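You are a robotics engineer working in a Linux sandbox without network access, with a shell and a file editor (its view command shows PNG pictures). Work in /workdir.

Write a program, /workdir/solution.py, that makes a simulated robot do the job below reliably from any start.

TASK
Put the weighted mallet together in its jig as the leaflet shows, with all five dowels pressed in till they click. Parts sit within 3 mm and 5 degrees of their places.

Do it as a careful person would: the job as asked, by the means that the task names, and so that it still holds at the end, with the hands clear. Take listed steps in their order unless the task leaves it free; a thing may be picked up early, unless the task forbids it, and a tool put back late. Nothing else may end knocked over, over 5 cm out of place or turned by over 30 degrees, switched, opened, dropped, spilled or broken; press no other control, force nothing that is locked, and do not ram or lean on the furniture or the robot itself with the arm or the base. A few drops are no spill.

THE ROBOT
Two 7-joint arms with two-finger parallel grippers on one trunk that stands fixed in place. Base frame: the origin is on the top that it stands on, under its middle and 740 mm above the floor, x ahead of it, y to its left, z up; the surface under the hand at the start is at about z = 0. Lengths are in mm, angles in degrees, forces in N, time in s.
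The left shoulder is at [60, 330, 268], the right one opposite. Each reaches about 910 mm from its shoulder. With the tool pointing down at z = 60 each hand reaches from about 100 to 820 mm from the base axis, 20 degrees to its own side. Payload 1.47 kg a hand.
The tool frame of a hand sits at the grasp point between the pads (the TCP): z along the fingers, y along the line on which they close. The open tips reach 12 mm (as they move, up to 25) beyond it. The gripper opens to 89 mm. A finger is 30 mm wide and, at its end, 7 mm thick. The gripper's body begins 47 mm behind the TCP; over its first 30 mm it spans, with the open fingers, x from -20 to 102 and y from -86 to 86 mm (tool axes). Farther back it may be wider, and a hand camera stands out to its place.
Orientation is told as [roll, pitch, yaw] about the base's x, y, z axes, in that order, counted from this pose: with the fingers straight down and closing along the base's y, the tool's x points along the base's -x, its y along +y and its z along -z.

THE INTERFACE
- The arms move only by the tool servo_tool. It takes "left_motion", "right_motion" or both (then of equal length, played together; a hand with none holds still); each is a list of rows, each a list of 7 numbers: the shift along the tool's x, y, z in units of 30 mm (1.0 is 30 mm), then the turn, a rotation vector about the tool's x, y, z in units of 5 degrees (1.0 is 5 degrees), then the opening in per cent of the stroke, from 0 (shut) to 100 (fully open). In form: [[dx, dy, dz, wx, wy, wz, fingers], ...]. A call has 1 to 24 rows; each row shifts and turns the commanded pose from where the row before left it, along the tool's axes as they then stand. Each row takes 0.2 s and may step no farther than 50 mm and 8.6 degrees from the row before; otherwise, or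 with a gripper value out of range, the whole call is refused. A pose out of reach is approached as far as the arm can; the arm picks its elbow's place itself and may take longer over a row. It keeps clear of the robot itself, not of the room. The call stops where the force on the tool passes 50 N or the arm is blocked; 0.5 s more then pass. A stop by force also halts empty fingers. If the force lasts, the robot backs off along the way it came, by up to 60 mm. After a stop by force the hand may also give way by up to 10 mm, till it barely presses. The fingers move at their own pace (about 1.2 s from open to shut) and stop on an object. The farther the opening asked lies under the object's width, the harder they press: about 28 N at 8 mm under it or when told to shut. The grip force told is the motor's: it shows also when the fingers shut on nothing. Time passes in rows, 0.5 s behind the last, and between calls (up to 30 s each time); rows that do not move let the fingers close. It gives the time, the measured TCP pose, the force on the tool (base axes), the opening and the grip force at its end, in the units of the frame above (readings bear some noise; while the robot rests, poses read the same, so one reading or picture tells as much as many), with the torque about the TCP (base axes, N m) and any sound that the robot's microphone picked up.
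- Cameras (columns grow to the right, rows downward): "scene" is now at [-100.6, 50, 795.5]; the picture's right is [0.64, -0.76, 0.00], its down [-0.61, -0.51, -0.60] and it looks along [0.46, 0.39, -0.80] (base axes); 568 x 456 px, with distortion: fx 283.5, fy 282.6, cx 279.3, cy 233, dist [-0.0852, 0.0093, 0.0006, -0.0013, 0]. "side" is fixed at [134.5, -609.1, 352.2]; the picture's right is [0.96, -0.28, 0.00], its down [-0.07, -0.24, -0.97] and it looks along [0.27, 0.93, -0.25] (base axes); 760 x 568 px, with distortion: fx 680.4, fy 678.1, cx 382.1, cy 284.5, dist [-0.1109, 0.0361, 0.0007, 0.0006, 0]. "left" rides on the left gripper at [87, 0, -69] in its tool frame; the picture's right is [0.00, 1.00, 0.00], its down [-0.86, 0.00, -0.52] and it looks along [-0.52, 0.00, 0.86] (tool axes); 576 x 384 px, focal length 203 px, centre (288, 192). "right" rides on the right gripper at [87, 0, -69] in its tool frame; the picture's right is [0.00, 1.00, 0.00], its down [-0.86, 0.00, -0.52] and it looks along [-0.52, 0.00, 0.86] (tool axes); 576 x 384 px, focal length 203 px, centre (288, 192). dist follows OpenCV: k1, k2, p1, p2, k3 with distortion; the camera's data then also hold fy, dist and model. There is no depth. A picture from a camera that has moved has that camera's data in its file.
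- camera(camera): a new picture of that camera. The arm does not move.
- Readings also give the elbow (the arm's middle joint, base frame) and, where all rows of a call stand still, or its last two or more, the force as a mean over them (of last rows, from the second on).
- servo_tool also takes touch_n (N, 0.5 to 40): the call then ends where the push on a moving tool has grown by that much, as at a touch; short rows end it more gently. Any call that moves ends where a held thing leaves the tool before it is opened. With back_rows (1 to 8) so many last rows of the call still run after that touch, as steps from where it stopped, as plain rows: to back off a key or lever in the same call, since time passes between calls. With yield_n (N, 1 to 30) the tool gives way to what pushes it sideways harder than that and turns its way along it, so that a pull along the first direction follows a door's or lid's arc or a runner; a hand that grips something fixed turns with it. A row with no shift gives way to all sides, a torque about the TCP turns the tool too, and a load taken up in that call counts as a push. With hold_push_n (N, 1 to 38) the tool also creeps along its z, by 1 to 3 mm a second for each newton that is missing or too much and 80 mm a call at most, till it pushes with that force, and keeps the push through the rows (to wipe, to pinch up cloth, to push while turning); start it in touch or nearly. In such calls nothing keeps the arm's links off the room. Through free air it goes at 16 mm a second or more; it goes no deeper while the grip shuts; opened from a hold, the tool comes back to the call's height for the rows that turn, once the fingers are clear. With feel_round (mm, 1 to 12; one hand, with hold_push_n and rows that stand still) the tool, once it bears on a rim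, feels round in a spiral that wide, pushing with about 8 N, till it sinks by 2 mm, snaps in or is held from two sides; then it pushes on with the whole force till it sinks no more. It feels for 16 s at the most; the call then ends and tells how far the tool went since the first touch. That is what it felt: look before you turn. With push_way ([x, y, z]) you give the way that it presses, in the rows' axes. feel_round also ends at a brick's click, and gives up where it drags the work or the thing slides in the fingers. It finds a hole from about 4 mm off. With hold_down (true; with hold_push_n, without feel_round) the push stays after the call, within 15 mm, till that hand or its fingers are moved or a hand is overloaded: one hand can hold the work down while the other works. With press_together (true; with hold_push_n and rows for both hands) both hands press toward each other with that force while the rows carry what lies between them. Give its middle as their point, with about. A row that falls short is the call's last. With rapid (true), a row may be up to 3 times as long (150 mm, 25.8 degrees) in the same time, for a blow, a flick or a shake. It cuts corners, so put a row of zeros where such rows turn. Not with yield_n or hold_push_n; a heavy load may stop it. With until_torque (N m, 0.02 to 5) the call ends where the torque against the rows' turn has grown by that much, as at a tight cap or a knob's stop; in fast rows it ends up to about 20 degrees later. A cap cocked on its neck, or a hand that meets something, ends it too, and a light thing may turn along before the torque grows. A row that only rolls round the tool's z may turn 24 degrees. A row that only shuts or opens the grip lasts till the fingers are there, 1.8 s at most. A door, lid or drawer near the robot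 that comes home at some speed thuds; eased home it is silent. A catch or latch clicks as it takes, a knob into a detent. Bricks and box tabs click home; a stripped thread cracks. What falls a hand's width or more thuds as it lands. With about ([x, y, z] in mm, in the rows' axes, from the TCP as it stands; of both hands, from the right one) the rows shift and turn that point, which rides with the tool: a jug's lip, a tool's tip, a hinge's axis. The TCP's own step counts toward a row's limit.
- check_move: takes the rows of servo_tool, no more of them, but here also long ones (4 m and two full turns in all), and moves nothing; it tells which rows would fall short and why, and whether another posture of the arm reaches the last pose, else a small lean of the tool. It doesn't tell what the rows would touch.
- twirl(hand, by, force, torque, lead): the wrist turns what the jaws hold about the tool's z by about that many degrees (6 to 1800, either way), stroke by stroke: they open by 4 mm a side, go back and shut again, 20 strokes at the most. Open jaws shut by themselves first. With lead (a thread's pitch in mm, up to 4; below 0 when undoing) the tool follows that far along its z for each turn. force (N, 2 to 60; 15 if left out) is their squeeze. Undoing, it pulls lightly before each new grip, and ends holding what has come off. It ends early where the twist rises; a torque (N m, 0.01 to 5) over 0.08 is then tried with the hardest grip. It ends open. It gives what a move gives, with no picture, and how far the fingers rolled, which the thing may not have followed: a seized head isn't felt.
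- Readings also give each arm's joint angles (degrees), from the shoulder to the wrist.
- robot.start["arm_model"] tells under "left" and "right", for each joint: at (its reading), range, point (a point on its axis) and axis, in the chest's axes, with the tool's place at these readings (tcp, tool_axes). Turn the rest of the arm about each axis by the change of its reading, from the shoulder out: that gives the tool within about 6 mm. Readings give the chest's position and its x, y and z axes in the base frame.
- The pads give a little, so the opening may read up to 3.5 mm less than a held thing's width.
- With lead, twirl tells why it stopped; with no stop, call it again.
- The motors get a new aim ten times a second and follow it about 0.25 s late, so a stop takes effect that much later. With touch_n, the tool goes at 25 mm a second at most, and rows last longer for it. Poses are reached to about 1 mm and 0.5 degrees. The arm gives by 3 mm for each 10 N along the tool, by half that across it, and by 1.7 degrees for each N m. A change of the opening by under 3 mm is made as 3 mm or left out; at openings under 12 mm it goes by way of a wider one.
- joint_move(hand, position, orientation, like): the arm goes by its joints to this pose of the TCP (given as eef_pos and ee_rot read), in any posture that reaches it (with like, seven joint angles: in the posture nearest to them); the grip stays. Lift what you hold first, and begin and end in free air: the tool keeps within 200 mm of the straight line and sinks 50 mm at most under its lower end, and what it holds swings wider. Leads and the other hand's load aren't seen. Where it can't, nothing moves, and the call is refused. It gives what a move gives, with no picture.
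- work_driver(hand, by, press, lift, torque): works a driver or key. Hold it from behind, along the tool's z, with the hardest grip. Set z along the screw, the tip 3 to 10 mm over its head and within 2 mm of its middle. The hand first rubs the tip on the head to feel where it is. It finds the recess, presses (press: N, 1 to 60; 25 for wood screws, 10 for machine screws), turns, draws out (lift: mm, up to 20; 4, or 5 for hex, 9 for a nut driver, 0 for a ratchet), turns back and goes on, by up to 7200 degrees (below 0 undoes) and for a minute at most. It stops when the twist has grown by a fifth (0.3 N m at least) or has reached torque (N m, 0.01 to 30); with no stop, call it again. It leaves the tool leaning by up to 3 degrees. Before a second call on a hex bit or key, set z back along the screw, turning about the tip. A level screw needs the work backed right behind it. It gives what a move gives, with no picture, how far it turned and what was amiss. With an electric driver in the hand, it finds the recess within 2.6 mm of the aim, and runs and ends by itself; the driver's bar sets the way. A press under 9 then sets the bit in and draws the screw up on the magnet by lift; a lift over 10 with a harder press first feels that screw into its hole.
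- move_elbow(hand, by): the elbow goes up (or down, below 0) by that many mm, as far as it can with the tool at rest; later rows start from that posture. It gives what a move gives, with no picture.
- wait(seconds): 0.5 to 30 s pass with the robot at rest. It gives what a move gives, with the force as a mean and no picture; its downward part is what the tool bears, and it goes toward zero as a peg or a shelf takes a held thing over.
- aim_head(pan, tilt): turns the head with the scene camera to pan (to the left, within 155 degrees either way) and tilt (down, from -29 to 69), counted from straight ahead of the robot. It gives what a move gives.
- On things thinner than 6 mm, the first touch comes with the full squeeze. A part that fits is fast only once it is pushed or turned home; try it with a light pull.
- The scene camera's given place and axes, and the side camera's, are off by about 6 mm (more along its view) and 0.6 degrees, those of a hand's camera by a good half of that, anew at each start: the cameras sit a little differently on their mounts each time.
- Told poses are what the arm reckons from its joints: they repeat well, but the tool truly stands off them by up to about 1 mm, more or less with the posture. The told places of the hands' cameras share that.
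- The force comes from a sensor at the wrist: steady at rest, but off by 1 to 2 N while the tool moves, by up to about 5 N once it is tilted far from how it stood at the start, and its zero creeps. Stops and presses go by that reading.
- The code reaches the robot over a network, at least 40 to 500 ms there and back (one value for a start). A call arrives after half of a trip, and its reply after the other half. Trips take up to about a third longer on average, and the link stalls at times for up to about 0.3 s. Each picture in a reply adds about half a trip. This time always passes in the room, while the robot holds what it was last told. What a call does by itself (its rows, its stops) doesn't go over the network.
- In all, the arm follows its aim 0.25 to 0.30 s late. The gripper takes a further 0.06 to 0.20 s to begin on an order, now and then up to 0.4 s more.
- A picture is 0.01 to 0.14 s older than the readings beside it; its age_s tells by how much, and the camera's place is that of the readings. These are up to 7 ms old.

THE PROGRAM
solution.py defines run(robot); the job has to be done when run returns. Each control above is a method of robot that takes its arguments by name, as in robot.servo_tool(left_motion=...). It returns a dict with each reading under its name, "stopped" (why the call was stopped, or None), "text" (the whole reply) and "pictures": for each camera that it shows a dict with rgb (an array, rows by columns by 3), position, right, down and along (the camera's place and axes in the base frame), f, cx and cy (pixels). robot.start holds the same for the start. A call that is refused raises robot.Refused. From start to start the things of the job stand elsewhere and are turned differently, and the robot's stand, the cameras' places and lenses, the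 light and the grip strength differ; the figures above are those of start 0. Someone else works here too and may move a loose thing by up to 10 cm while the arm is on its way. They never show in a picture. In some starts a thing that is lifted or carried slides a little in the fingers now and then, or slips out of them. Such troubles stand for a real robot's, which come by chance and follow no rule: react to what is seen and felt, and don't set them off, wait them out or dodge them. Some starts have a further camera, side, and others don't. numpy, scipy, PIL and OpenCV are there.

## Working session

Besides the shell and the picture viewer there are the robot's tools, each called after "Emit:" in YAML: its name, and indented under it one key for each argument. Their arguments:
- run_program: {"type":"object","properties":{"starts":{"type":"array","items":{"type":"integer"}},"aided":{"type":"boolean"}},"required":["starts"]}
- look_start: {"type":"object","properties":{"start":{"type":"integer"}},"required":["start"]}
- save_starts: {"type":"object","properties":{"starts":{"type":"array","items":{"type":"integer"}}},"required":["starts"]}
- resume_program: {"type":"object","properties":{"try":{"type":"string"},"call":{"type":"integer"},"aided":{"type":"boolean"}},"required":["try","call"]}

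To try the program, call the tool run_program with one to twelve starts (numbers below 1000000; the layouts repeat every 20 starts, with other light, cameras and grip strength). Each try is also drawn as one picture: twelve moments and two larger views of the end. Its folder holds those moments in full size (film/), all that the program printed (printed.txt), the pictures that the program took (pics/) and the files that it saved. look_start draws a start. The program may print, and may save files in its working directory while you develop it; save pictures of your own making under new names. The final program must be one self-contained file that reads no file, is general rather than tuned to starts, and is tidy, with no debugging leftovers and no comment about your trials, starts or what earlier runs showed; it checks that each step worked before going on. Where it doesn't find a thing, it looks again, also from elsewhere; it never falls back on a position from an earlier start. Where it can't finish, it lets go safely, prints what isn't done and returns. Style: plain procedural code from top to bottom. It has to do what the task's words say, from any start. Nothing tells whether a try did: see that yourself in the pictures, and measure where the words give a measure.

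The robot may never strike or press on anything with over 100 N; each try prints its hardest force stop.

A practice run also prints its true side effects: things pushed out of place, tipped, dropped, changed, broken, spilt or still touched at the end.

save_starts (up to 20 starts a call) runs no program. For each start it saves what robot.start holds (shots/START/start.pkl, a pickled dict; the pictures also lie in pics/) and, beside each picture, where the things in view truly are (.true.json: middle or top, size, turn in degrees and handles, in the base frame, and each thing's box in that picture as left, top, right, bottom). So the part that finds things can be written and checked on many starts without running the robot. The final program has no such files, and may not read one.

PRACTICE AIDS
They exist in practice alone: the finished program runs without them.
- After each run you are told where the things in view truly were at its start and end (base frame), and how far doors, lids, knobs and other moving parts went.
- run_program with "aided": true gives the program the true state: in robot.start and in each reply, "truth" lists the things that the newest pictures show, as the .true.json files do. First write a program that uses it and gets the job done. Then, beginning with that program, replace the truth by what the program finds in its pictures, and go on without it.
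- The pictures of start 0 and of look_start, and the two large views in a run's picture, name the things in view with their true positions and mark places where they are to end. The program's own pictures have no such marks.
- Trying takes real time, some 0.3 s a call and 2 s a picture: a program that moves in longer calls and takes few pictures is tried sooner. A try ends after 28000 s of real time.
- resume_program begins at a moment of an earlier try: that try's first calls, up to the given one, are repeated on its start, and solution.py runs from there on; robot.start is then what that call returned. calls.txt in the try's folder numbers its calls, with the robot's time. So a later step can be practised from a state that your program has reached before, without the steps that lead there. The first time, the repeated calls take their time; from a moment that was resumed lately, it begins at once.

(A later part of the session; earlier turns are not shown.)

```bash
cd /workdir && cat src/p4.py
```

```text
# ---------------------------------------------------------------- Choosing a hold and a place

def site_at(frame, spins, entry=0.0, release=0.0, resting=shift(), final=False):
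    """A place for a part: its seat, the turns it may take, and how high above that it meets the work and is let go."""
    return dict(frame=frame, spins=spins, entry=entry, release=release, resting=resting, final=final)


def pose_at(site, height):
    return site['frame'] @ shift(z=height) @ site['resting']


def site_of(step):
    """The step's place: in the jig for the first cheek, in its block for a weight, else on that cheek as it lies."""
    kind, x, y, seat, entry, release = step
    frame, cheek = jig_pose(), all_of('marked cheek')[0]
    if kind != 'marked cheek':
        skew = (heading_of(cheek['pose'][:3, 0]) - heading_of(frame[:3, 0]) + 90) % 180 - 90
        frame = shift(*cheek['pose'][:2, 3] - frame[:2, 3]) @ frame @ turn(z=0 if kind == 'handle' else skew)
    frame = frame @ shift(x, y, seat)
    if kind == 'weight':
        frame[:2, 3] = min((block['pose'][:2, 3] for block in all_of('block')), key=lambda xy: np.linalg.norm(xy - frame[:2, 3]))
    return site_at(frame, range(0, 360, KINDS[kind].get('period', 15)), entry - seat, release - seat, final=True)


def empty_rack_holes():
    sites = [site_at(all_of('rack')[0]['pose'] @ shift(x, y, 4), [0], 16) for x, y in RACK_HOLES]
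    return [site for site in sites if not any(in_place(dowel, site) for dowel in all_of('dowel') if not dowel.get('lost'))]


def spare_sites(part, stances, goal=None):
    """Free places to set a part down, turned by one of the stances: on the jig's plate, or where parts have lain.

    With a goal, only those from which the left hand can take the part on to it.
    Where the fingers stand out under a squat part, they let it go a little above the place.
    """
    kind, solids = part['kind'], solids_of(others_than())
    frames = [jig_pose() @ shift(-110, y, 16) for y in (0, -54, 54)] + [shift(*spot) for spot in robot_state['spots']]
    sites = [site_at(frame, range(0, 360, 45), resting=resting_pose(kind, stance)) for frame in frames for stance in stances
             if clearances(carried(frame, [(0, 0, 22)]), solids).min() > 15]
    for site in sites if goal else []:
        period = KINDS[kind].get('period', 1)
        onward = {spin: plan_move('left', dict(kind=kind, pose=site['frame'] @ turn(z=spin) @ site['resting']), [goal], (0,))
                  for spin in {spin % period for spin in site['spins']}}
        site['spins'] = [spin for spin in site['spins'] if onward[spin % period]]
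    return [dict(site, release=height) for height in ((0,) if kind == 'dowel' else (0, 6, 13)) for site in sites]


def closings_on(part):
    """The lines along which the fingers may close on a part as it lies: direction, width and a point."""
    spec, pose = KINDS[part['kind']], part['pose']
    if not is_round(part):
        size, point = np.ptp(spec['corners'], axis=0), carried(pose, (spec.get('hold', 0), 0, spec['middle'][2]))
        return [(pose[:3, axis], size[axis], point) for axis in range(3) if size[axis] < STROKE - 20]
    axis, middle = pose[:3, 2], middle_of(part)
    if abs(axis[2]) > 0.9:
        return [(unit(np.cross(axis, turn(z=a)[:3, 0])), 2 * spec['radius'], middle) for a in range(0, 180, 15)]
    return [(unit(np.cross(axis, (0, 0, 1))), 2 * spec['radius'], middle), (axis, spec['boxes'][0][5], middle)]


def holds_on(part, tilts):
    """Ways to hold a part as it lies: a cost, the tool's pose and the width between the pads."""
    axis, holds = part['pose'][:3, 2], []
    for (closing, width, point), sign in itertools.product(closings_on(part), (1, -1)):
        if abs(closing[2]) > 0.6:
            continue
        frame = shift(*point)
        ahead = unit(np.cross(sign * closing, (0, 0, -1)))
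        frame[:3, :3] = np.c_[ahead, sign * closing, np.cross(ahead, sign * closing)]
        if abs(axis @ closing) < 0.5:
            frame = frame @ turn(y=(heading_of((axis @ frame[:3, 2], axis @ ahead)) + 45) % 90 - 45)
        corners = carried(inverse(frame) @ part['pose'], KINDS[part['kind']]['corners'])
        top, height, extent = corners[:, 2].min(), np.ptp(corners[:, 2]), np.clip(np.ptp(corners[:, 0]) / 2, 16, 65)
        least = height / 2 + 2 if is_round(part) and abs(axis[2]) <= 0.9 and height < 25 else 7
        depths = ((28, 20) if height > 40 else (15,)) + (12, 9.5, 7)
        depths = sorted({min(depth, height - 1.3) for depth in depths}, reverse=True)
        for tilt, share, (rank, depth) in itertools.product(tilts, (0, 0.33, -0.33, 0.66, -0.66), enumerate(depths)):
            if depth >= least:
                corner = 15 * math.sin(math.radians(tilt))
                tool = (frame @ shift(share * extent + corner, 0, top + depth - abs(corner))
                        @ turn(y=tilt) @ shift(z=-fingertip(width)))
                cost = 6 * abs(share) + 1.2 * rank + abs(abs(tilt) - abs(tilts[0])) / 4 + abs(heading_of(tool[:3, 0])) / 150
                holds.append((cost, tool, width))
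    return holds


def grip_of(part, tool):
    """The part's pose in this tool frame, counted with its top toward the hand."""
    grip, middle = inverse(tool) @ part['pose'], KINDS[part['kind']]['middle']
    return grip @ shift(*middle) @ turn(x=180) @ shift(*-middle) if grip[2, 2] > 0.01 else grip


def hand_fits(tool, gaps, solids, grow=0.0):
    points = carried(tool, np.vstack([hand_points(gap, grow) for gap in gaps]))
    if points[:, 2].min() < 0.8:
        return False
    solids = solids_near(solids, carried(tool, (20, 0, -75)), 160)
    return all(clearances(points[first::5], solids).min() > 0.8 for first in range(5))


def hover_over(tool):
    return raised(shift(z=65) @ tool, hand_points(STROKE), CARRY_HEIGHT + 3)


def is_over(hand, tool, wrist):
    """Whether the hand hovers over this pose, with its wrist on that side."""
    now = robot_state['aim'][hand]
    return (np.linalg.norm(tool[:2, 3] - now[:2, 3]) < 12 and abs(hover_over(tool)[2, 3] - now[2, 3]) < 12
            and side_of(joints_of(hand)) == wrist and np.linalg.norm(turn_between(tool, now)) < 12)


def reaches(hand, tool, solids, wrist, barred):
    """Whether the arm reaches this pose and the one above it; barred keeps the like of what it does not."""
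    key = (wrist, *np.round(tool[:3, 3] / 50), *np.round(tool[:3, :2].ravel() * 8))
    hover = hover_over(tool)
    if (key not in barred and hand_fits(hover, [STROKE], solids, 8)
            and posture_for(hand, [tool, hover], solids, wrist) is not None):
        return True
    barred.add(key)
    return False


def setting_for(hand, part, grip, width, sites, solids, wrist, barred):
    """The first of these sites, turned as is best, at which the hand can let go of a part so held; or None."""
    for site in sites:
        near, ways = solids_near(solids, site['frame'][:3, 3], 300), []
        for spin in site['spins']:
            turned = dict(site, frame=site['frame'] @ turn(z=spin))
            tool = pose_at(turned, site['release']) @ inverse(grip)
            if angle_between(tool[:3, 2], (0, 0, -1)) < (14 if site['final'] else 62):
                ways.append((abs(heading_of(tool[:3, 0]) - 5), tool, turned))
        for _, tool, turned in sorted(ways, key=lambda way: way[0]):
            body = carried(pose_at(turned, site['entry'] + 3), KINDS[part['kind']]['skin'])
            if (hand_fits(tool, [width, width + 12], near, 1.5) and clearances(body, near).min() > 1
                    and reaches(hand, tool, solids, wrist, barred)):
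                return turned
    return None


def plan_move(hand, part, sites, tilts):
    """The best way for this hand to take the part to one of the sites; or None."""
    solids, own = obstacles_for(hand, part), solids_of([part])
    near, settings, barred = solids_near(solids, middle_of(part), 300), {}, set()
    holds = [hold for hold in holds_on(part, tilts) if not any(
        np.linalg.norm(hold[1][:3, 3] - old[:3, 3]) < 7 and abs(hold[1][:3, 1] @ old[:3, 1]) > 0.9
        for old in part.get('failed', []))]
    postures = [(cost + 3 * abs(wrist) - 4 * is_over(hand, tool, wrist), number, wrist)
                for number, (cost, tool, _) in enumerate(holds) for wrist in (0, 1, -1)]
    options = [(cost + extra, number, wrist, spare, grow) for cost, number, wrist in postures
               for extra, spare, grow in ((0, 12, 6), (1, 11, 3), (3, 8, 1.5), (6, 5, 0))]
    ruled_out = set()
    for _, number, wrist, spare, grow in sorted(options):
        _, tool, width = holds[number]
        if (number, wrist) in ruled_out:
            continue
        ruled_out.add((number, wrist))
        grip = grip_of(part, tool)
        key = (wrist, *np.round(grip[:3, 2 if is_round(part) else 0:] * 5).ravel())
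        if settings.get(key, True) is None:
            continue
        if not hand_fits(tool, [width + 5], near):
            ruled_out.update({(number, 0), (number, 1), (number, -1)})
        elif not hand_fits(tool, [width + spare, width], near, grow) or not hand_fits(tool, [width + spare], own):
            ruled_out.remove((number, wrist))
        elif reaches(hand, tool, solids, wrist, barred):
            settings[key] = setting_for(hand, part, grip, width, sites, solids, wrist, barred)
            if settings[key]:
                return dict(hand=hand, tool=tool, wrist=wrist, width=width, spare=spare, site=settings[key])
    return None


def plan_drag(part):
    """How the shut fingertips can slide a part that no hold fits to where there is more room round it; or None."""
    solids, top = obstacles_for('left', part), middle_of(part)
    near, skin = solids_near(solids, top, 450), carried(part['pose'], KINDS[part['kind']]['skin'])
    while solid_distances(np.array([top]), solids_of([part])).min() < -0.2:
        top[2] += 0.5
    _, hold, width = min(holds_on(part, (0,)), key=lambda hold: hold[0], default=(0, shift(*top) @ FINGERS_DOWN, 60))
    fingers = carried(shift(z=8) @ hold, hand_points(width + 20))
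    least, room, ways = min(clearances(skin, near).min(), 0) - 1, clearances(fingers, near).min(), []
    for length, heading in itertools.product((25, 50, 80, 120, 170), range(0, 360, 15)):
        way = length * (jig_pose() @ turn(z=heading))[:3, 0]
        rolls = is_round(part) and abs(part['pose'][2, 2]) < 0.9 and abs(part['pose'][:3, 2] @ way) < 0.8 * length
        gain = min(clearances(fingers + way, near).min(), 8) - room
        if gain > 2 and not rolls and all(clearances(skin + way * share, near).min() > least for share in np.linspace(0, 1, 15)):
            ways.append((length / 30 - gain, way))
    touches = [shift(), shift(y=4), shift(y=-4), shift(11), shift(-11), turn(y=-20) @ shift(-15), turn(y=-35) @ shift(-15)]
    for (_, way), touch, spin in itertools.product(sorted(ways, key=lambda way: way[0])[:8], touches, (0, 180, 90, -90)):
        tool = shift(*top) @ pointing_down(heading_of(way) + spin) @ touch @ shift(z=-fingertip(0))
        passed = [shift(*way * share) @ tool for share in np.linspace(1, 0, 8)]
        if (all(hand_fits(pose, [0], near) for pose in passed) and hand_fits(hover_over(tool), [STROKE], solids)
                and posture_for('left', passed + [hover_over(tool)], solids, 0) is not None):
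            return dict(hand='left', tool=tool, wrist=0, way=way)
    return None


def next_move(part, site):
    """Straight to its place if that can be done; else to where the part can be taken better."""
    upright = abs(part['pose'][2, 2]) > 0.8
    across = np.array((1, 0, 0) if abs(part['pose'][2, 1]) > 0.7 and not is_round(part) else (0, 1, 0))
    hands = [hand for hand in SHOULDERS if part['refused'].count(hand) < 3]
    plan = plan_move('left', part, [site], (0, 10, -10)) if upright and 'left' in hands else None
    stopovers = [] if plan else spare_sites(part, [shift()], site)
    tilts = (0, 12, -12, 25, -25, 40, -40) if upright else (45, -45, 35, -35, 55, -55)
    for hand in hands:
        plan = plan or plan_move(hand, part, stopovers, tilts)
        if not plan and not upright:
            leans = (90, -90) if is_round(part) else (38, -38)
            plan = plan_move(hand, part, spare_sites(part, [turn(*across * lean) for lean in leans]), (0, 15, -15, 30, -30))
    plan = plan or plan_drag(part)
    if not plan:
        part.update(failed=[], refused=[])
        doubt(part)
        raise Trouble(f"there is no way to take hold of the {part['kind']}")
    return plan


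# ---------------------------------------------------------------- Handling

def line_up_over(part, site):
    """Brings a hand over the part and measures it from there; gives the plan and that view."""
    view = None
    for _ in range(5):
        plan = next_move(part, site)
        hand, hover = plan['hand'], hover_over(plan['tool'])
        if view and view['hand'] == hand and is_over(hand, plan['tool'], plan['wrist']):
            return plan, view
        park(OTHER[hand])
        if hand not in robot_state['calibrated']:
            calibrate(hand, fixture_views(hand), 0)
        try:
            travel(hand, hover, posture_for(hand, [plan['tool'], hover], obstacles_for(hand, part), plan['wrist']))
        except Refusal:
            part['failed'].append(plan['tool'])
            part['refused'].append(hand)
            continue
        view = register(look(hand), middle_of(part))
        if not confirm(part, view):
            raise Trouble(f"the {part['kind']} is not where it was")
        for other in others_than(part):
            if other['kind'] in LOOSE_PARTS and not other.get('fixed') and solid_distances(
                    np.array([middle_of(part)]), solids_of([other])).min() < 90:
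                fit([flat(other, 2, 2)], [view], (4, 2.5, 1.5))
    raise Trouble(f"the {part['kind']} does not keep its place")


def note_miss(part, plan):
    """Keeps a hold from being tried again; after every third miss the part is looked for anew."""
    part['failed'].append(plan['tool'])
    if len(part['failed']) % 3 == 0:
        doubt(part)


def pick_up(part, plan, view):
    hand, width = plan['hand'], plan['width']
    told = robot_state['aim'][hand] @ inverse(view['tool'])
    target = told @ plan['tool']
    set_gap(hand, width + plan['spare'])
    glide(hand, shift(z=45) @ target)
    glide(hand, target, 4, touch_n=5)
    if np.linalg.norm(tool_of(hand)[:3, 3] - target[:3, 3]) > 2.5:
        note_miss(part, plan)
        raise Trouble(f"the fingers did not get down to the {part['kind']}")
    set_gap(hand, width - 8.5 if width > 21 else 0)
    if abs(gap_of(hand) - width) > 3:
        set_gap(hand, max(gap_of(hand) + 6, width + plan['spare']))
        note_miss(part, plan)
        raise Trouble(f"the fingers did not close on the {part['kind']}")
    grip = grip_of(part, inverse(told) @ robot_state['aim'][hand])
    robot_state['load'][hand] = dict(thing=part, grip=grip, width=width)
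    part.update(failed=[], refused=[], stuck=False, clicks=robot_state['clicks'])
    rise(hand)


def drag(part, plan, view):
    """Slides a part along under the shut fingertips."""
    target = robot_state['aim']['left'] @ inverse(view['tool']) @ plan['tool']
    set_gap('left', 0)
    glide('left', shift(z=20) @ target)
    glide('left', shift(z=-4) @ target, 2, touch_n=3)
    part['lost'] = True
    if abs(tool_of('left')[2, 3] - target[2, 3]) < 3:
        glide('left', shift(*plan['way']) @ robot_state['aim']['left'], 6, hold_push_n=6,
              push_way=(-target[2, :3]).tolist())
        part['pose'] = shift(*plan['way']) @ part['pose']
    else:
        doubt(part)
    robot_state['aim']['left'] = tool_of('left')
    glide('left', shift(z=15) @ robot_state['aim']['left'], 5)


def measure_grip(view):
    """Measures how the held part sits in the fingers, where it may have slid or swung."""
    load, tool, finds = load_of(view['hand']), view['tool'], []
    part, pads = load['thing'], shift(z=fingertip(load['width']) - 6)
    for slide, swing in itertools.product((0, 4, 8, 13, -4, -8), (0, 6, -6, 14, -14)):
        part['pose'] = tool @ shift(z=slide) @ pads @ turn(y=swing) @ inverse(pads) @ load['grip']
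        fit([(part, tool[:3, :3], (0.8, 0.4, 2.5, 0.3, 1.0, 0 if is_round(part) else 0.4))], [view], (4, 2.5, 1.5, 1.5))
        finds.append((support(part, [view])[0] - 0.03 * (slide != 0) - 0.05 * (swing != 0), part['pose']))
    score, part['pose'] = max(finds, key=lambda find: find[0])
    load['grip'] = inverse(tool) @ part['pose']
    return score


def height_over(part, site):
    """How high the part is above its seat."""
    middle = KINDS[part['kind']]['middle']
    return (carried(part['pose'], middle) - carried(pose_at(site, 0), middle))[2]


def aim_at(hand, site):
    """Brings the held part just above its place, by what the camera shows of both."""
    for _ in range(4):
        view = register(look(hand), site['frame'][:3, 3])
        measure_grip(view)
        error = inverse(view['tool']) @ pose_at(site, site['entry'] + 7) @ inverse(load_of(hand)['grip'])
        lowest = pose_at(site, site['release']) @ inverse(load_of(hand)['grip'])
        if not hand_fits(lowest, [gap_of(hand)], surroundings(hand)):
            raise Trouble('the part has slid too far in the fingers')
        if glide(hand, robot_state['aim'][hand] @ error, 5, touch_n=6):
            raise Trouble('the part met something on the way to its place')
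        if np.linalg.norm(error[:2, 3]) < 0.6 and abs(error[2, 3]) < 3:
            break


def lower_into(hand, site):
    """Lowers the held part to where it is let go, feeling for the way in if it meets a rim; says whether it is in."""
    part, still = load_of(hand)['thing'], [[0, 0, 0, 0, 0, 0, robot_state['opening'][hand]]] * 3
    for may_feel in (True, True, False):
        depth = height_over(part, site) - site['release'] + (3 if site['release'] == 0 else 0)
        glide(hand, shift(z=-depth) @ robot_state['aim'][hand], 2, touch_n=4)
        height = height_over(part, site)
        if height < site['release'] + 2.5 or height > site['entry'] + 4 or not may_feel:
            return height < max(site['release'] + 2.5, site['entry'] - 14)
        felt = call('servo_tool', **{f'{hand}_motion': still}, hold_push_n=9, feel_round=3,
                    push_way=(-tool_of(hand)[2, :3]).tolist())
        robot_state['aim'][hand] = tool_of(hand)
        if 'sank' not in felt and height_over(part, site) > site['entry'] - 12:
            return False
        if height_over(part, site) < site['release'] + 1:
            return True


def centre_on(hand, line):
    """Takes a seated part back to the x and y of the TCP at which it was aimed, as the dowels have some play."""
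    aims, seat = robot_state['aim'], tool_of(hand)[2, 3]
    for allowed in (1.0, 0.7, 0.7):
        if np.linalg.norm(line - tool_of(hand)[:2, 3]) < allowed:
            break
        glide(hand, shift(z=seat + 2.5 - aims[hand][2, 3]) @ aims[hand])
        glide(hand, shift(*line - tool_of(hand)[:2, 3]) @ aims[hand], 0.5, touch_n=7)
    glide(hand, shift(z=seat - aims[hand][2, 3]) @ aims[hand], 0.5, touch_n=3)


def let_go(hand):
    load = robot_state['load'].pop(hand)
    set_gap(hand, load['width'] + 12)
    glide(hand, robot_state['aim'][hand] @ shift(z=-30), 6)
    rise(hand)


def put_down(hand, site):
    part, grip = load_of(hand)['thing'], load_of(hand)['grip']
    low = pose_at(site, site['release']) @ inverse(grip)
    hover = raised(pose_at(site, site['entry'] + 16) @ inverse(grip), outline_of(hand))
    travel(hand, hover, posture_for(hand, [low, hover], surroundings(hand), side_of(joints_of(hand))))
    if not site['final']:
        glide(hand, shift(z=20) @ low)
        glide(hand, shift(z=-3) @ low, 2, touch_n=2.5)
        let_go(hand)
        part.update(pose=pose_at(site, 0), lost=10 < tilt_of(site['resting']) < 80)
        return
    for _ in range(4):
        aim_at(hand, site)
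        at_rest, line = reading(hand, 'contact_force'), tool_of(hand)[:2, 3]
        if lower_into(hand, site):
            if part['kind'] == 'dowel':
                push_down(hand, tool_of(hand)[2, 3] - height_over(part, site), 11, at_rest)
            elif site['release'] == 0:
                centre_on(hand, line)
            let_go(hand)
            part['pose'] = pose_at(site, 0)
            return
        glide(hand, shift(z=max(5.0, site['entry'] + 10 - height_over(part, site))) @ robot_state['aim'][hand], 5)
    raise Trouble(f"the {part['kind']} does not go into its place")


def press(part, site, force):
    """Presses on a part with the shut fingertips; gives how high they feel it to be above its seat."""
    kind = part['kind']
    spot = (-22 if kind == 'handle' else 0, 0, KINDS[kind]['boxes'][0][5])
    top = carried(part['pose'], spot)
    target = shift(*top) @ pointing_down(0 if kind == 'dowel' else 90) @ shift(z=-fingertip(0))
    above = raised(target, hand_points(0), max(CARRY_HEIGHT, top[2] + 12))
    travel('left', above, posture_for('left', [target, above], surroundings('left'), 0))
    set_gap('left', 0)
    glide('left', above)
    at_rest, lowest = reading('left', 'contact_force'), shift(z=-height_over(part, site) - 6) @ target
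    glide('left', lowest, 2, touch_n=3)
    push_down('left', lowest[2, 3], force, at_rest)
    height = tool_of('left')[2, 3] - fingertip(0) - carried(pose_at(site, 0), spot)[2]
    glide('left', shift(z=10) @ robot_state['aim']['left'], 5)
    rise('left')
    return height


def inspect(part, site, known_there):
    """Looks at a part that should be in its place, and measures how it sits there; gives the view."""
    set_gap('left', STROKE)
    over = raised(robot_state['aim']['left'], hand_points(STROKE), site['frame'][2, 3] + 85)
    glide('left', over)
    part['lost'] = True
    view = register(look('left'), site['frame'][:3, 3])
    score, part['pose'] = seated(part['kind'], site, [view])
    if score < SURE and not known_there:
        raise Trouble(f"the {part['kind']} is not to be seen in its place")
    part['lost'] = False
    return view


def in_place(part, site):
    """Whether the part has entered its place, so that at most a push from above is wanting."""
    kind, pose = part['kind'], inverse(site['frame']) @ part['pose']
    period = KINDS[kind].get('period', 1)
    skew = (heading_of(pose[:3, 0]) + period / 2) % period - period / 2
    aside = np.linalg.norm((carried(pose, KINDS[kind]['middle']) - KINDS[kind]['middle'])[:2])
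    return aside < 4 and abs(skew) < 4 and abs(pose[2, 2]) > 0.99 and height_over(part, site) < site['entry'] - 2


def make_fast(part, site):
    """Sees to it that the part sits all the way down, and that a dowel has clicked."""
    dowel = part['kind'] == 'dowel'
    for force in (28, 36, 42) if dowel else (0, 10, 18):
        clicked = robot_state['clicks'] > part['clicks']
        felt = force > 0 and -3 < press(part, site, 12 if dowel and clicked else force) < 2
        view = inspect(part, site, dowel and felt)
        down = felt or height_over(part, site) < 1.8
        if down and (not dowel or force > 40 or robot_state['clicks'] > part['clicks']):
            part.update(pose=pose_at(site, 0), fixed=True)
            fit([flat(part, 0.8, 0.8)], [view], (3, 2, 1.5, 1.5))
            return
    part['stuck'] = True
    raise Trouble(f"the {part['kind']} does not sit in its place")


def free_hands():
    """Sets down whatever is held, and opens the hands up in the free air."""
    for hand in SHOULDERS:
        rise(hand)
        load = load_of(hand)
        if load:
            part, grip = load['thing'], load['grip']
            site = setting_for(hand, part, grip, load['width'], spare_sites(part, stances_of(part['kind'])),
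                               surroundings(hand), side_of(joints_of(hand)), set())
            if site is None or load.get('awkward'):
                glide(hand, shift(z=-foot_of(part) - 3) @ robot_state['aim'][hand], 3, touch_n=4)
                let_go(hand)
                part['lost'] = True
            else:
                load['awkward'] = True
                put_down(hand, site)
        if gap_of(hand) < STROKE - 3:
            set_gap(hand, STROKE)


def do_step(steps):
    """Takes a part to its place in one of these steps, which are all of a kind; gives the step that is done.

    It tries again whenever something goes wrong.
    """
    kind, sites = steps[0][0], [site_of(step) for step in steps]
    loose = [thing for thing in all_of(kind) if not thing.get('fixed')]
    part = min(loose, key=lambda thing: (bool(thing.get('lost')), middle_of(thing)[0]))
    part.update(clicks=robot_state['clicks'], failed=[], refused=[], doubted=[])
    for _ in range(16):
        try:
            free_hands()
            park('right')
            if part.get('lost'):
                seek(part, sites + (empty_rack_holes() if kind == 'dowel' else []))
            if part.get('stuck') or not any(in_place(part, site) for site in sites):
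                plan, view = line_up_over(part, sites[0])
                if 'way' in plan:
                    drag(part, plan, view)
                    continue
                pick_up(part, plan, view)
                put_down(plan['hand'], plan['site'])
            for step, site in zip(steps, sites):
                if in_place(part, site):
                    make_fast(part, site)
                    return step
        except Trouble as trouble:
            print(f'Trying again, as {trouble}.')
    raise Trouble(f'the {kind} could not be put in its place')


def begin(robot):
    robot_state.update({'robot': robot, 'reading': robot.start, 'clicks': 0, 'spots': [], 'calibrated': set()})
    robot_state.update({name: {} for name in ('model', 'aim', 'opening', 'load', 'mount', 'grey', 'hand points')})
    things[:] = [dict(kind='trunk', pose=shift())]
    for hand, shoulder in SHOULDERS.items():
        model = {name: np.array(robot.start['arm_model'][hand][name], float)
                 for name in ('at', 'range', 'point', 'axis', 'tcp', 'tool_axes')}
        robot_state['model'][hand] = dict(model, axis=unit(model['axis']))
        robot_state['aim'][hand] = tool_of(hand)
        robot_state['opening'][hand] = 100.0
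        robot_state['mount'][hand] = NOMINAL_MOUNT
        things.append(dict(kind='column', pose=shift(*shoulder[:2])))
    prepare_models()


def run(robot):
    begin(robot)
    to_do = list(STEPS)
    try:
        survey()
        while to_do:
            to_do.remove(do_step([step for step in to_do if step[0] == to_do[0][0]]))
        print('The mallet is put together.')
    except Trouble as trouble:
        print(f'Giving up, as {trouble}. Not in place:', ', '.join(step[0] for step in to_do))
    for _ in range(3):
        try:
            free_hands()
            rise('left', 200)
            return
        except Trouble as trouble:
            print(f'The hands are not clear yet, as {trouble}.')
```

```bash
cd /workdir && cat src/x_drag.py && cat src/tail.py && cat src/x_miss.py && ls runs | tail -20
```

```text
# ======== dev only: force the drag, and a bad aim for the last parts
_next_move = next_move
def next_move(part, site):
    if part['kind'] in ('block', 'weight') and not part.get('dragged'):
        m = middle_of(part)
        ghost = dict(kind='wall', pose=part['pose'] @ shift(0, 0, 0), boxes=[(-40, 40, 32 if part['kind'] == 'block' else 14, 45, 0, 14), (37 if part['kind'] == 'block' else 14, 50, -40, 40, 0, 14)])
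        things.append(ghost)
        try: plan = plan_drag(part)
        finally: things[:] = [t for t in things if t is not ghost]
        if plan: return plan
        part['dragged'] = True; print('The drag has no plan')
    return _next_move(part, site)
def after_drag(r, part, *a): part['dragged'] = True
wrap('drag', after_drag)
_lower = lower_into
def lower_into(hand, site):
    if site['release'] == 0:
        a = np.random.uniform(0, 7); glide(hand, shift(2 * np.cos(a), 2 * np.sin(a)) @ robot_state['aim'][hand])
    return _lower(hand, site)


# ======== dev only
import pickle, copy, time as _time
DEV = dict(n=0, t0=_time.time())
TRUE_NAMES = {'marked cheek': ('marked cheek', -90), 'red cheek': ('red cheek', -90), 'handle': ('mallet handle', 90), 'block': ('core block', 90), 'weight': ('brass weight', 0), 'dowel': ('dowel', 0)}
def r1(v, n=1): return np.round(np.asarray(v, float), n).tolist()
def desc(t):
    m = middle_of(t); s = f"{t['kind']} {r1(m)} yaw {heading_of(t['pose'][:3, 0]):.1f} tilt {tilt_of(t['pose']):.1f}"
    tr = DEV.get('truth')
    if tr and t['kind'] in TRUE_NAMES:
        name, d = TRUE_NAMES[t['kind']]
        c = [i for i in tr if i['name'] == name]
        if c:
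            i = min(c, key=lambda i: np.linalg.norm(m - i['centre']))
            s += f" | err {r1(m - i['centre'])}" + ('' if is_round(t) else f" dyaw {(heading_of(t['pose'][:3, 0]) - i['yaw'] - d + 90) % 180 - 90:.1f}") + f" ttilt {i['tilt']}"
    return s
def now(): return f"[{robot_state['reading'].get('time_s', 0):.0f}s]"
def wrap(name, after=None, before=None):
    f = globals()[name]
    def g(*a, **k):
        if before: before(*a, **k)
        r = f(*a, **k)
        if after: after(r, *a, **k)
        return r
    globals()[name] = g
def dev_look(hand):
    call('wait', seconds=0.5)
    r = robot_state['robot'].camera(camera=hand)
    DEV['truth'] = r.get('truth'); DEV['n'] += 1
    pic = r['pictures'][hand]
    import inspect as _i
    tag = [f.function for f in _i.stack()[1:6] if f.function not in ('g', '<listcomp>')][:3]
    load = load_of(hand)
    pickle.dump(dict(pic=pic, hand=hand, reading={k: v for k, v in robot_state['reading'].items() if k not in ('pictures', 'text', 'truth')}, things=copy.deepcopy(things), held=None if not load else ([i for i, t in enumerate(things) if t is load['thing']][0], load['grip'], load['width']), mount=robot_state['mount'], grey=robot_state['grey'], truth=DEV['truth'], tag=tag), open(f"v{DEV['n']:03d}.pkl", 'wb'))
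    print(f"    look {DEV['n']} {tag[0]} {now()}")
    return view_from(hand, pic)
look = dev_look
def after_call(r, control, **k):
    h = k.get('hand') or ('right' if 'right_motion' in k else 'left'); R = robot_state['reading']
    if control == 'joint_move':
        dj = np.abs(joints_of(h) - k['like']).max()
        if dj > 6 or r or abs(k['like'][4]) > 60: print(f"    jm {h} {r1(k['position'], 0)} like {r1(k['like'], 0)} got {r1(joints_of(h), 0)} {r}")
    elif control == 'servo_tool' and (r or R.get('heard') or DEV.get('loud')):
        print(f"    servo {r1(reading(h, 'eef_pos'))} aim {r1(robot_state['aim'][h][:3, 3])} F {r1(reading(h, 'contact_force'))} gap {gap_of(h)} {R.get('heard', '')} {'FEEL ' if 'feel_round' in k else ''}{(r or '').split(';')[0][:70]}")
wrap('call', after_call)
_call = call
def call(control, **k):
    try: return _call(control, **k)
    except Refusal as e:
        print('    REFUSED', e, r1(joints_of(k.get('hand', 'left')), 0), '->', r1(k.get('like', 0), 0), r1(k.get('position', 0), 0)); raise
def after_survey(r):
    print('survey', now(), 'mount', r1((inverse(NOMINAL_MOUNT) @ robot_state['mount']['left'])[:3, 3]), r1(turn_between(NOMINAL_MOUNT, robot_state['mount']['left']), 2))
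    for t in things[3:]:
        if t['kind'] != 'dowel': print('  ', desc(t) if 'hue' in KINDS[t['kind']] and not t.get('fixed') else (t['kind'], r1(t['pose'][:3, 3]), round(heading_of(t['pose'][:3, 0]), 2)), 'LOST' if t.get('lost') else '')
wrap('survey', after_survey)
_best_of = best_of
def best_of(finds):
    DEV['scores'] = r1(sorted([f[0] for f in finds], reverse=True)[:3], 2)
    if not robot_state['calibrated'] or len(all_of('weight')) < 2: print('   scores', DEV['scores'])
    return _best_of(finds)
wrap('do_step', before=lambda steps: print('STEP', steps[0][:3], now(), f"real {_time.time() - DEV['t0']:.0f}"))
wrap('confirm', lambda r, part, view: print('  confirm', r, DEV['scores'], desc(part)))
def before_pick(part, plan, view):
    g = inverse(part['pose']) @ plan['tool']
    print(f"  pick {plan['hand']} {'final' if plan['site']['final'] else 'spare ' + str(r1(plan['site']['frame'][:3, 3], 0))} head {heading_of(plan['tool'][:3, 0]):.0f} tilt {angle_between(plan['tool'][:3, 2], (0, 0, -1)):.0f} w {plan['width']}+{plan['spare']} tcp {r1(g[:3, 3])}")
wrap('pick_up', before=before_pick)
def before_grip(view): DEV['g'] = load_of(view['hand'])['grip']
def after_grip(r, view):
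    l = load_of(view['hand']); m = KINDS[l['thing']['kind']]['middle']
    print(f"  grip {r:.2f} d {r1(carried(l['grip'], m) - carried(DEV['g'], m))} rot {r1(DEV['g'][:3, :3] @ turn_between(DEV['g'], l['grip']))} reg {r1(view['tool'][:3, 3] - tool_of(view['hand'])[:3, 3])}", desc(l['thing']))
wrap('measure_grip', after_grip, before_grip)
wrap('lower_into', lambda r, hand, site: print(f"  lowered {r} height {height_over(load_of(hand)['thing'], site):.1f} (release {site['release']}, entry {site['entry']})"))
def before_push(*a): DEV['loud'] = DEV.get('push loud')
def after_push(r, hand, lowest, force, rest): DEV['loud'] = False; print(f"  pushed to {force} N: tcp z {tool_of(hand)[2, 3]:.1f} clicks {robot_state['clicks']}")
wrap('push_down', after_push, before_push)
wrap('press', lambda r, part, site, force: print(f'  pressed {force}: felt {r:.1f}'))
_score_of = score_of
def score_of(thing, views):
    s = _score_of(thing, views); DEV.setdefault('all', []).append(s); return s
def before_inspect(*a): DEV['all'] = []
wrap('inspect', lambda r, part, site, known: print('  inspect', round(height_over(part, site), 1), r1(DEV['all'], 2), 'off', r1(middle_of(part) - carried(pose_at(site, 0), KINDS[part['kind']]['middle'])), desc(part)), before_inspect)
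wrap('finds_anyhow', lambda r, part, views, centre, reach, sites: [print(f'  anyhow {reach} {s:.2f} ({len(views)} views)', desc(dict(kind=part['kind'], pose=p))) for s, p in r])
def before_seek(part, site):
    print('  seek', desc(part), now()); DEV['seeks'] = DEV.get('seeks', 0) + 1
    if DEV['seeks'] > 1: raise SystemExit('dev cap')
def after_seek(r, part, site): print('  seek found', desc(part)); DEV['seeks'] = 0
wrap('seek', after_seek, before_seek)
_print = print
def print(*a, **k):
    with open('log.txt', 'a') as f: _print(*a, file=f)
    if str(a[0]).startswith(('Trying', 'Giving', 'The ', 'END', 'STOP', 'FAILED')): _print(*a, **k)
    if str(a[0]).startswith('Trying again'):
        DEV['troubles'] = DEV.get('troubles', 0) + 1
        if DEV['troubles'] > 8: raise SystemExit('dev cap')
_run = run
def run(robot):
    try:
        _run(robot)
    except SystemExit as e:
        print('STOP', e)
    finally:
        print('END', now(), f"real {_time.time() - DEV['t0']:.0f}", 'looks', DEV['n'])
wrap('drag', before=lambda part, plan, view: print(f"  pick DRAG way {r1(plan['way'], 0)} head {heading_of(plan['tool'][:3, 0]):.0f}", desc(part)))
def before_next(*a): DEV['tn'] = _time.process_time()
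def after_next(r, *a):
    if _time.process_time() - DEV['tn'] > 5: print(f"  planning took {_time.process_time() - DEV['tn']:.0f}")
wrap('next_move', after_next, before_next)
wrap('centre_on', lambda r, hand, line: print('  centred', r1(tool_of(hand)[:2, 3] - line)), lambda hand, line: print('  centring', r1(tool_of(hand)[:2, 3] - line)))
wrap('find_fixture', lambda r, kind, views: print(f'  fixture {kind} {r:.2f}', DEV['scores']))
MISS = [(-1.5, 0), (-2.2, 0), (2.2, 0), (0, 2.2), (-3.2, 1)]
def after_aim(r, hand, site):
    part = load_of(hand)['thing']
    if part['kind'] == 'dowel' and not part.get('missed'):
        part['missed'] = True
        d = MISS[(DEV.setdefault('m', DEV['n']) + len([t for t in all_of('dowel') if t.get('fixed')])) % 5]
        print('  pick MISS', d)
        glide(hand, shift(*d) @ robot_state['aim'][hand], 0.5)
wrap('aim_at', after_aim)
def stop_at(steps):
    if steps[0][0] == 'handle': raise SystemExit('dowels done')
wrap('do_step', before=stop_at)
022_start263
022_start284
022_start305
022_start326
022_start347
022_start368
022_start389
023_start305
023_start326
023_start368
024_start305
025_start326
026_start326
027_start326
028_start3
029_start3
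030_start109
030_start305
030_start326
030_start368
```

```bash
cd /workdir && cat src/p3.py
```

```text
# ---------------------------------------------------------------- Finding things

def overlap(thing):
    """How deep the thing would stick in the table or in what else is known to be there; below 0 if it floats."""
    points = carried(thing['pose'], KINDS[thing['kind']]['skin'])
    points = np.vstack([points, (points + middle_of(thing)) / 2, middle_of(thing)])
    return -clearances(points, blockers_of(thing)).min()


def plausibility(thing):
    """Nothing for a thing that would stick in another, and less than 1 for one that rests on nothing known."""
    depth = overlap(thing)
    return 0.0 if depth > (3.5 if is_round(thing) else 6) else 0.7 if depth < -3.5 else 1.0


def score_of(thing, views):
    edges, colour = support(thing, views)
    return edges * min(KINDS[thing['kind']].get('vivid', 1.0), colour / 0.5)


def best_of(finds):
    return max([(0.0, None)] + finds, key=lambda find: find[0])


def lying_level(kind, guesses, views):
    """Scores and measured poses of a thing that rests on something level, from guesses at them."""
    finds = []
    for _, pose in guesses:
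        thing = dict(kind=kind, pose=pose)
        if -4 < overlap(thing) < 9:
            fit([flat(thing, 5, 5)], views)
            finds.append((score_of(thing, views) * plausibility(thing), thing['pose']))
    return finds


def finds_on(kind, views, ground, reach):
    """Scores and poses at which a thing of this kind stands on the ground plane."""
    return lying_level(kind, search(kind, views, ground, shift(), reach), views)


def straight_edges(views, plane, reach, length, spin, count):
    """Scores and poses of straight lines along the plane's y, beyond which it gets brighter along x."""
    steps, total = 0, 1e-6
    for _, hues, weight, _ in plan_view(views, plane, reach, 3.0):
        slope = cv2.Sobel(cv2.GaussianBlur(hues[..., 2], (0, 0), 1.0), cv2.CV_32F, 0, 1) / 8
        steps, total = steps + weight * np.tanh(slope / 0.03), total + weight
    along = np.arange(-length / 2 - 45, length / 2 + 46, 3.0)
    pattern = np.c_[0 * along, along], np.where(np.abs(along) <= length / 2, 1.0, -0.5)
    matches = best_matches(steps / total, pattern, np.arange(-spin, spin + 0.1, 1.0), 3.0, 1.0, count)
    return [(score, plane @ pose) for score, pose in matches if score > 0.35]


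def jig_pose():
    return all_of('jig')[0]['pose']


def align(fixtures, views, reach):
    """Fits the place on its hand of the camera that took these views, and within reach that of the fixtures."""
    entries = [flat(thing, reach, reach / 3) for thing in fixtures]
    for widths in ((12, 9, 6, 4), (4, 2.5, 1.5, 1.5)) if views else ():
        fit(entries, views, widths, mount=(3, 3, 5, 0.4, 0.4, 0.4))


def find_fixture(kind, views):
    """Finds the jig or the rack anew, allowing for cameras that sit a little off; gives how sure the find is."""
    earlier, mounts, finds = all_of(kind), robot_state['mount'], []
    things[:] = others_than(*earlier)
    for _, pose in finds_on(kind, views, shift(400, 150), 400):
        thing, robot_state['mount'] = dict(kind=kind, pose=pose), dict(mounts)
        for hand, reach in (('left', 5), ('right', 0)):
            align([thing], [view for view in views if view['hand'] == hand], reach)
        finds.append((score_of(thing, views), thing['pose']))
    robot_state['mount'] = mounts
    score, pose = best_of(finds)
    things.extend([dict(kind=kind, pose=pose, fixed=True)] if score else earlier)
    return score


def find_room(views):
    """Finds the wall on the jig's left and the leaflets that lean behind it."""
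    things[:] = others_than(*all_of('wall'), *all_of('leaflet'))
    for _, pose in straight_edges(views, jig_pose() @ shift(0, 450) @ turn(z=-90), 249, 400, 2, 1):
        things.append(dict(kind='wall', pose=shift(y=pose[1, 3])))
    for _, pose in straight_edges(views, jig_pose() @ shift(100, -250), 600, 420, 9, 20):
        apart = all(np.linalg.norm(pose[:3, 3] - other['pose'][:3, 3]) > 430 for other in all_of('leaflet'))
        if apart and 60 < carried(inverse(jig_pose()), pose[:3, 3])[0] < 200:
            things.append(dict(kind='leaflet', pose=pose @ turn(y=LEAFLET_LEAN)))


def look_at(hand, point, distance, heading):
    """Takes the open hand to where its camera sees this point, and looks. Gives a list of one view, or of none."""
    solids, outline = surroundings(hand), hand_points(STROKE)
    bearing = heading_of(np.subtract(point[:2], SHOULDERS[hand][:2]))
    options, refusals = itertools.product((0, -15, 15, -30, 30, -45), (0, 30, -30, 60, -60), (0, 50, 100)), 0
    for lean, swing, farther in sorted(options, key=lambda option: np.abs(option) @ (2, 1, 0.7)):
        tool = (shift(*point) @ turn(z=bearing) @ turn(y=lean) @ shift(z=distance + farther)
                @ pointing_down(heading + swing - bearing))
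        points = carried(tool, outline)
        if refusals < 3 and points[:, 2].min() > CARRY_HEIGHT and clearances(points, solids).min() > 25:
            posture = posture_for(hand, [tool], solids, 0)
            if posture is not None:
                try:
                    travel(hand, tool, posture)
                    return [look(hand)]
                except Refusal:
                    refusals += 1
    return []


def looks_round(hand, point, distance, headings=(70, 0, -70)):
    return [view for heading in headings for view in look_at(hand, point, distance, heading)]


def overview(twist=0.0, more=()):
    """Views of the table all round the jig."""
    places = [(-260, -240, 70), (-90, -260, 90), (70, -250, 100), (0, 230, 0), (-250, 200, 0), *more]
    return [view for x, y, heading in places
            for view in look_at('left', carried(jig_pose(), (x, y, 0)), 230, heading + twist)]


def fixture_views(hand, twist=0):
    """Views of the jig and the rack from three sides."""
    views = looks_round(hand, carried(jig_pose(), (-70, -60, 0)), 170, np.add((90, 0, -90), twist))
    if not views:
        raise Trouble('the jig cannot be looked at')
    return views


def calibrate(hand, views, reach):
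    """Measures where the camera sits on the hand, by these views of the fixtures."""
    align(all_of('jig') + all_of('rack'), views, reach)
    robot_state['calibrated'].add(hand)


def register(view, focus):
    """Corrects the view's tool pose by what it shows of the fixed things round this point.

    The work has some play in its jig, so where it is near it has the last word.
    """
    hand = view['hand']
    mount, fixed = robot_state['mount'][hand], [thing for thing in others_than() if thing.get('fixed')]
    work = [thing for thing in fixed if thing['kind'] not in FIXTURES and np.linalg.norm(middle_of(thing) - focus) < 110]
    for marks, reach, spin in ((fixed, 0.6, 0.1), (work, 1.0, 0.05)):
        if marks:
            fit([flat(thing, 0, 0) for thing in marks], [view], (3, 2, 1.5), (reach,) * 3 + (spin,) * 3, focus)
    view['tool'] = camera_of(view) @ inverse(mount)
    robot_state['mount'][hand] = mount
    return view


def survey_from_afar():
    """Finds the jig and the room roughly, with the hands high up; gives the views."""
    views = [view_from(hand, robot_state['robot'].start['pictures'][hand]) for hand in SHOULDERS]
    for way in ((0, 0, 0), (-60, -40, 70), (-40, -60, 30), (0, 120, 0)):
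        if any(way):
            glide('left', shift(*way) @ robot_state['aim']['left'])
            views.append(look('left'))
        if find_fixture('jig', views) > PLAIN:
            break
    if not all_of('jig'):
        raise Trouble('the jig was not found')
    find_room(views)
    return views


def survey_fixtures():
    """Finds the jig again from close by, and the rack of dowels; gives the views."""
    for twist, least in ((0, PLAIN), (-25, PLAIN), (25, CERTAIN)):
        views = fixture_views('left', twist)
        if find_fixture('jig', views) > least:
            align(all_of('jig'), views, 5)
            if find_fixture('rack', views) > least:
                calibrate('left', views, 5)
                return views
    raise Trouble('the jig and the rack were not found')


def survey():
    """Finds the fixtures, the room and the loose parts."""
    far_views = survey_from_afar()
    park('right')
    views = survey_fixtures()
    things.extend(dict(kind='dowel', pose=all_of('rack')[0]['pose'] @ shift(x, y, 4)) for x, y in RACK_HOLES)
    views += overview()
    find_room(views + far_views[1:2])
    middle = jig_pose() @ shift(-90, -30)
    for kind in LOOSE_PARTS:
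        score, pose = best_of(finds_on(kind, with_known_edges(views), middle, 430))
        things.append(dict(kind=kind, pose=pose if score > SURE else middle, lost=score <= SURE, unseen=score <= SURE))
        if score > SURE:
            robot_state['spots'].append(middle_of(things[-1]) * (1, 1, 0))
    robot_state['first views'] = with_known_edges(views)


def confirm(part, view):
    """Measures a part where it is thought to be, or finds it on the table close by; says whether it was seen."""
    x, y, _ = middle_of(part)
    part['lost'] = True
    again, views = dict(kind=part['kind'], pose=part['pose']), with_known_edges([view])
    fit([flat(again, 3, 3)], views)
    unmoved = max(score_of(again, views), 0.7 * support(again, views)[0]) + 0.04
    score, pose = best_of([(unmoved, again['pose'])] + finds_on(part['kind'], views, shift(x, y), 130))
    if score > SURE:
        part.update(pose=pose, lost=False, plain=score > PLAIN)
    return not part['lost']


def stances_of(kind):
    """The ways in which a part may lie on something level."""
    if 'radius' in KINDS[kind]:
        return [shift(), turn(y=90)]
    return [shift()] + {'block': [turn(x=90), turn(y=90)], 'handle': [turn(x=90)]}.get(kind, [turn(y=90)])


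def dropped(kind, pose):
    """This pose, at the lowest height at which the part sticks in nothing."""
    thing = dict(kind=kind, pose=pose)
    thing['pose'] = shift(z=-foot_of(thing)) @ pose
    while overlap(thing) > 1 and foot_of(thing) < 80:
        thing['pose'] = shift(z=2) @ thing['pose']
    return thing['pose']


def leaning(kind, pose, views):
    """The score and pose of a part near this level pose that may lean in any way."""
    thing, finds = dict(kind=kind, pose=pose), []
    middle = middle_of(thing)
    views = sorted(views, key=lambda view: np.linalg.norm(camera_of(view)[:3, 3] - middle))[:4]
    frame = shift(*middle) @ turn(z=heading_of(min(pose[:3, :3].T, key=lambda axis: abs(axis[2]))))
    leans = [(0, 0)] + [lean for angle in (14, -14, 30, -30) for lean in ((0, angle), (angle, 0))]
    for start in [pose] + [dropped(kind, frame @ turn(*lean) @ inverse(frame) @ pose) for lean in leans]:
        thing['pose'] = start
        axes, spin = (start[:3, :3], 0) if is_round(thing) else (np.eye(3), 10)
        for widths in ((10, 7, 5, 3), (3, 2, 1.5)):
            fit([(thing, axes, (6, 6, 6, 10, 10, spin))], views, widths)
        finds.append((score_of(thing, views) * plausibility(thing) - 0.06, thing['pose']))
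    return max(finds, key=lambda find: find[0])


def seated(kind, site, views):
    """The score and pose of a part as it may sit in its place, all the way down or not."""
    finds = []
    for height in np.arange(0, site['entry'] + 4, 4):
        thing = dict(kind=kind, pose=pose_at(site, height))
        fit([(thing, np.eye(3), (0.6, 0.6, 1.5, 0.4, 0.4, 0 if is_round(thing) else 0.6))], views, (3, 2, 1.5, 1.5))
        finds.append((score_of(thing, views) - 0.03 * (height > 0), thing['pose']))
    return max(finds, key=lambda find: find[0])


def apart(kind, finds, count):
    """The best few of these finds that lie in different places."""
    kept, middle = [], KINDS[kind]['middle']
    for score, pose in sorted(finds, key=lambda find: -find[0]):
        if all(np.linalg.norm((carried(pose, middle) - carried(other, middle))[:2]) > 15 for _, other in kept):
            kept.append((score, pose))
    return kept[:count]


def doubt(part):
    """Has the part looked for anew; unless it was plainly seen, a find at this place will count for less."""
    part['lost'] = True
    if not part.get('plain'):
        part['doubted'].append(middle_of(part))


def credit(part, score, pose):
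    """What is left of a find's score if it looks like what was there all along, or has failed before."""
    found = dict(kind=part['kind'], pose=pose)
    if not part.get('unseen'):
        score -= max(0.0, score_of(found, robot_state['first views']) - 0.08)
    return score * 0.6 ** sum(np.linalg.norm(middle_of(found) - place) < 15 for place in part['doubted'])


def finds_anyhow(part, views, centre, reach, sites):
    """The likeliest scores and poses of a part within reach of the centre: in a site, level on something, or leaning."""
    kind, marked, tops = part['kind'], with_known_edges(views), {0}
    for thing in others_than():
        if 'hue' in KINDS[thing['kind']] and solid_distances(np.array([centre]), solids_of([thing])).min() < reach + 70:
            tops.add(round(carried(thing['pose'], (0, 0, KINDS[thing['kind']]['boxes'][0][5]))[2] / 2) * 2)
    finds = [seated(kind, site, views if kind == 'weight' else marked) for site in sites
             if np.linalg.norm(site['frame'][:2, 3] - centre[:2]) < reach + 20]
    for stance in stances_of(kind):
        guesses = [guess for top in tops for guess in search(kind, marked, shift(*centre[:2], top), stance, reach, 6)]
        finds += lying_level(kind, guesses, marked) + [leaning(kind, pose, marked) for _, pose in apart(kind, guesses, 2)]
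    return apart(kind, [(credit(part, score, pose), pose) for score, pose in apart(kind, finds, 8)], 2)


def seek(part, sites):
    """Finds a part that is not where it was thought to be, however it has come to lie."""
    centre, finds = middle_of(part) * (1, 1, 0), []
    views = looks_round('left', centre, 150) or [look('left')]
    for reach, least in ((150, CERTAIN), (430, SURE), (430, 0.7 * SURE)):
        if reach > 150:
            centre = carried(jig_pose(), (-90, -30, 0))
            views += overview(chance.uniform(-70, 20), [(-40, 0, 0), (-280, -30, 0)])
        for score, pose in finds_anyhow(part, views, centre, reach, sites):
            if score > SURE / 2 and best_of(finds)[0] < CERTAIN:
                middle = carried(pose, KINDS[part['kind']]['middle'])
                close = looks_round('left', middle, 115)
                views += close
                finds += finds_anyhow(part, close or views, middle, 24, sites)
        score, pose = best_of(finds)
        if score > least:
            part.update(pose=pose, lost=False, unseen=False, plain=False)
            return
    raise Trouble(f"the {part['kind']} was not found")
```

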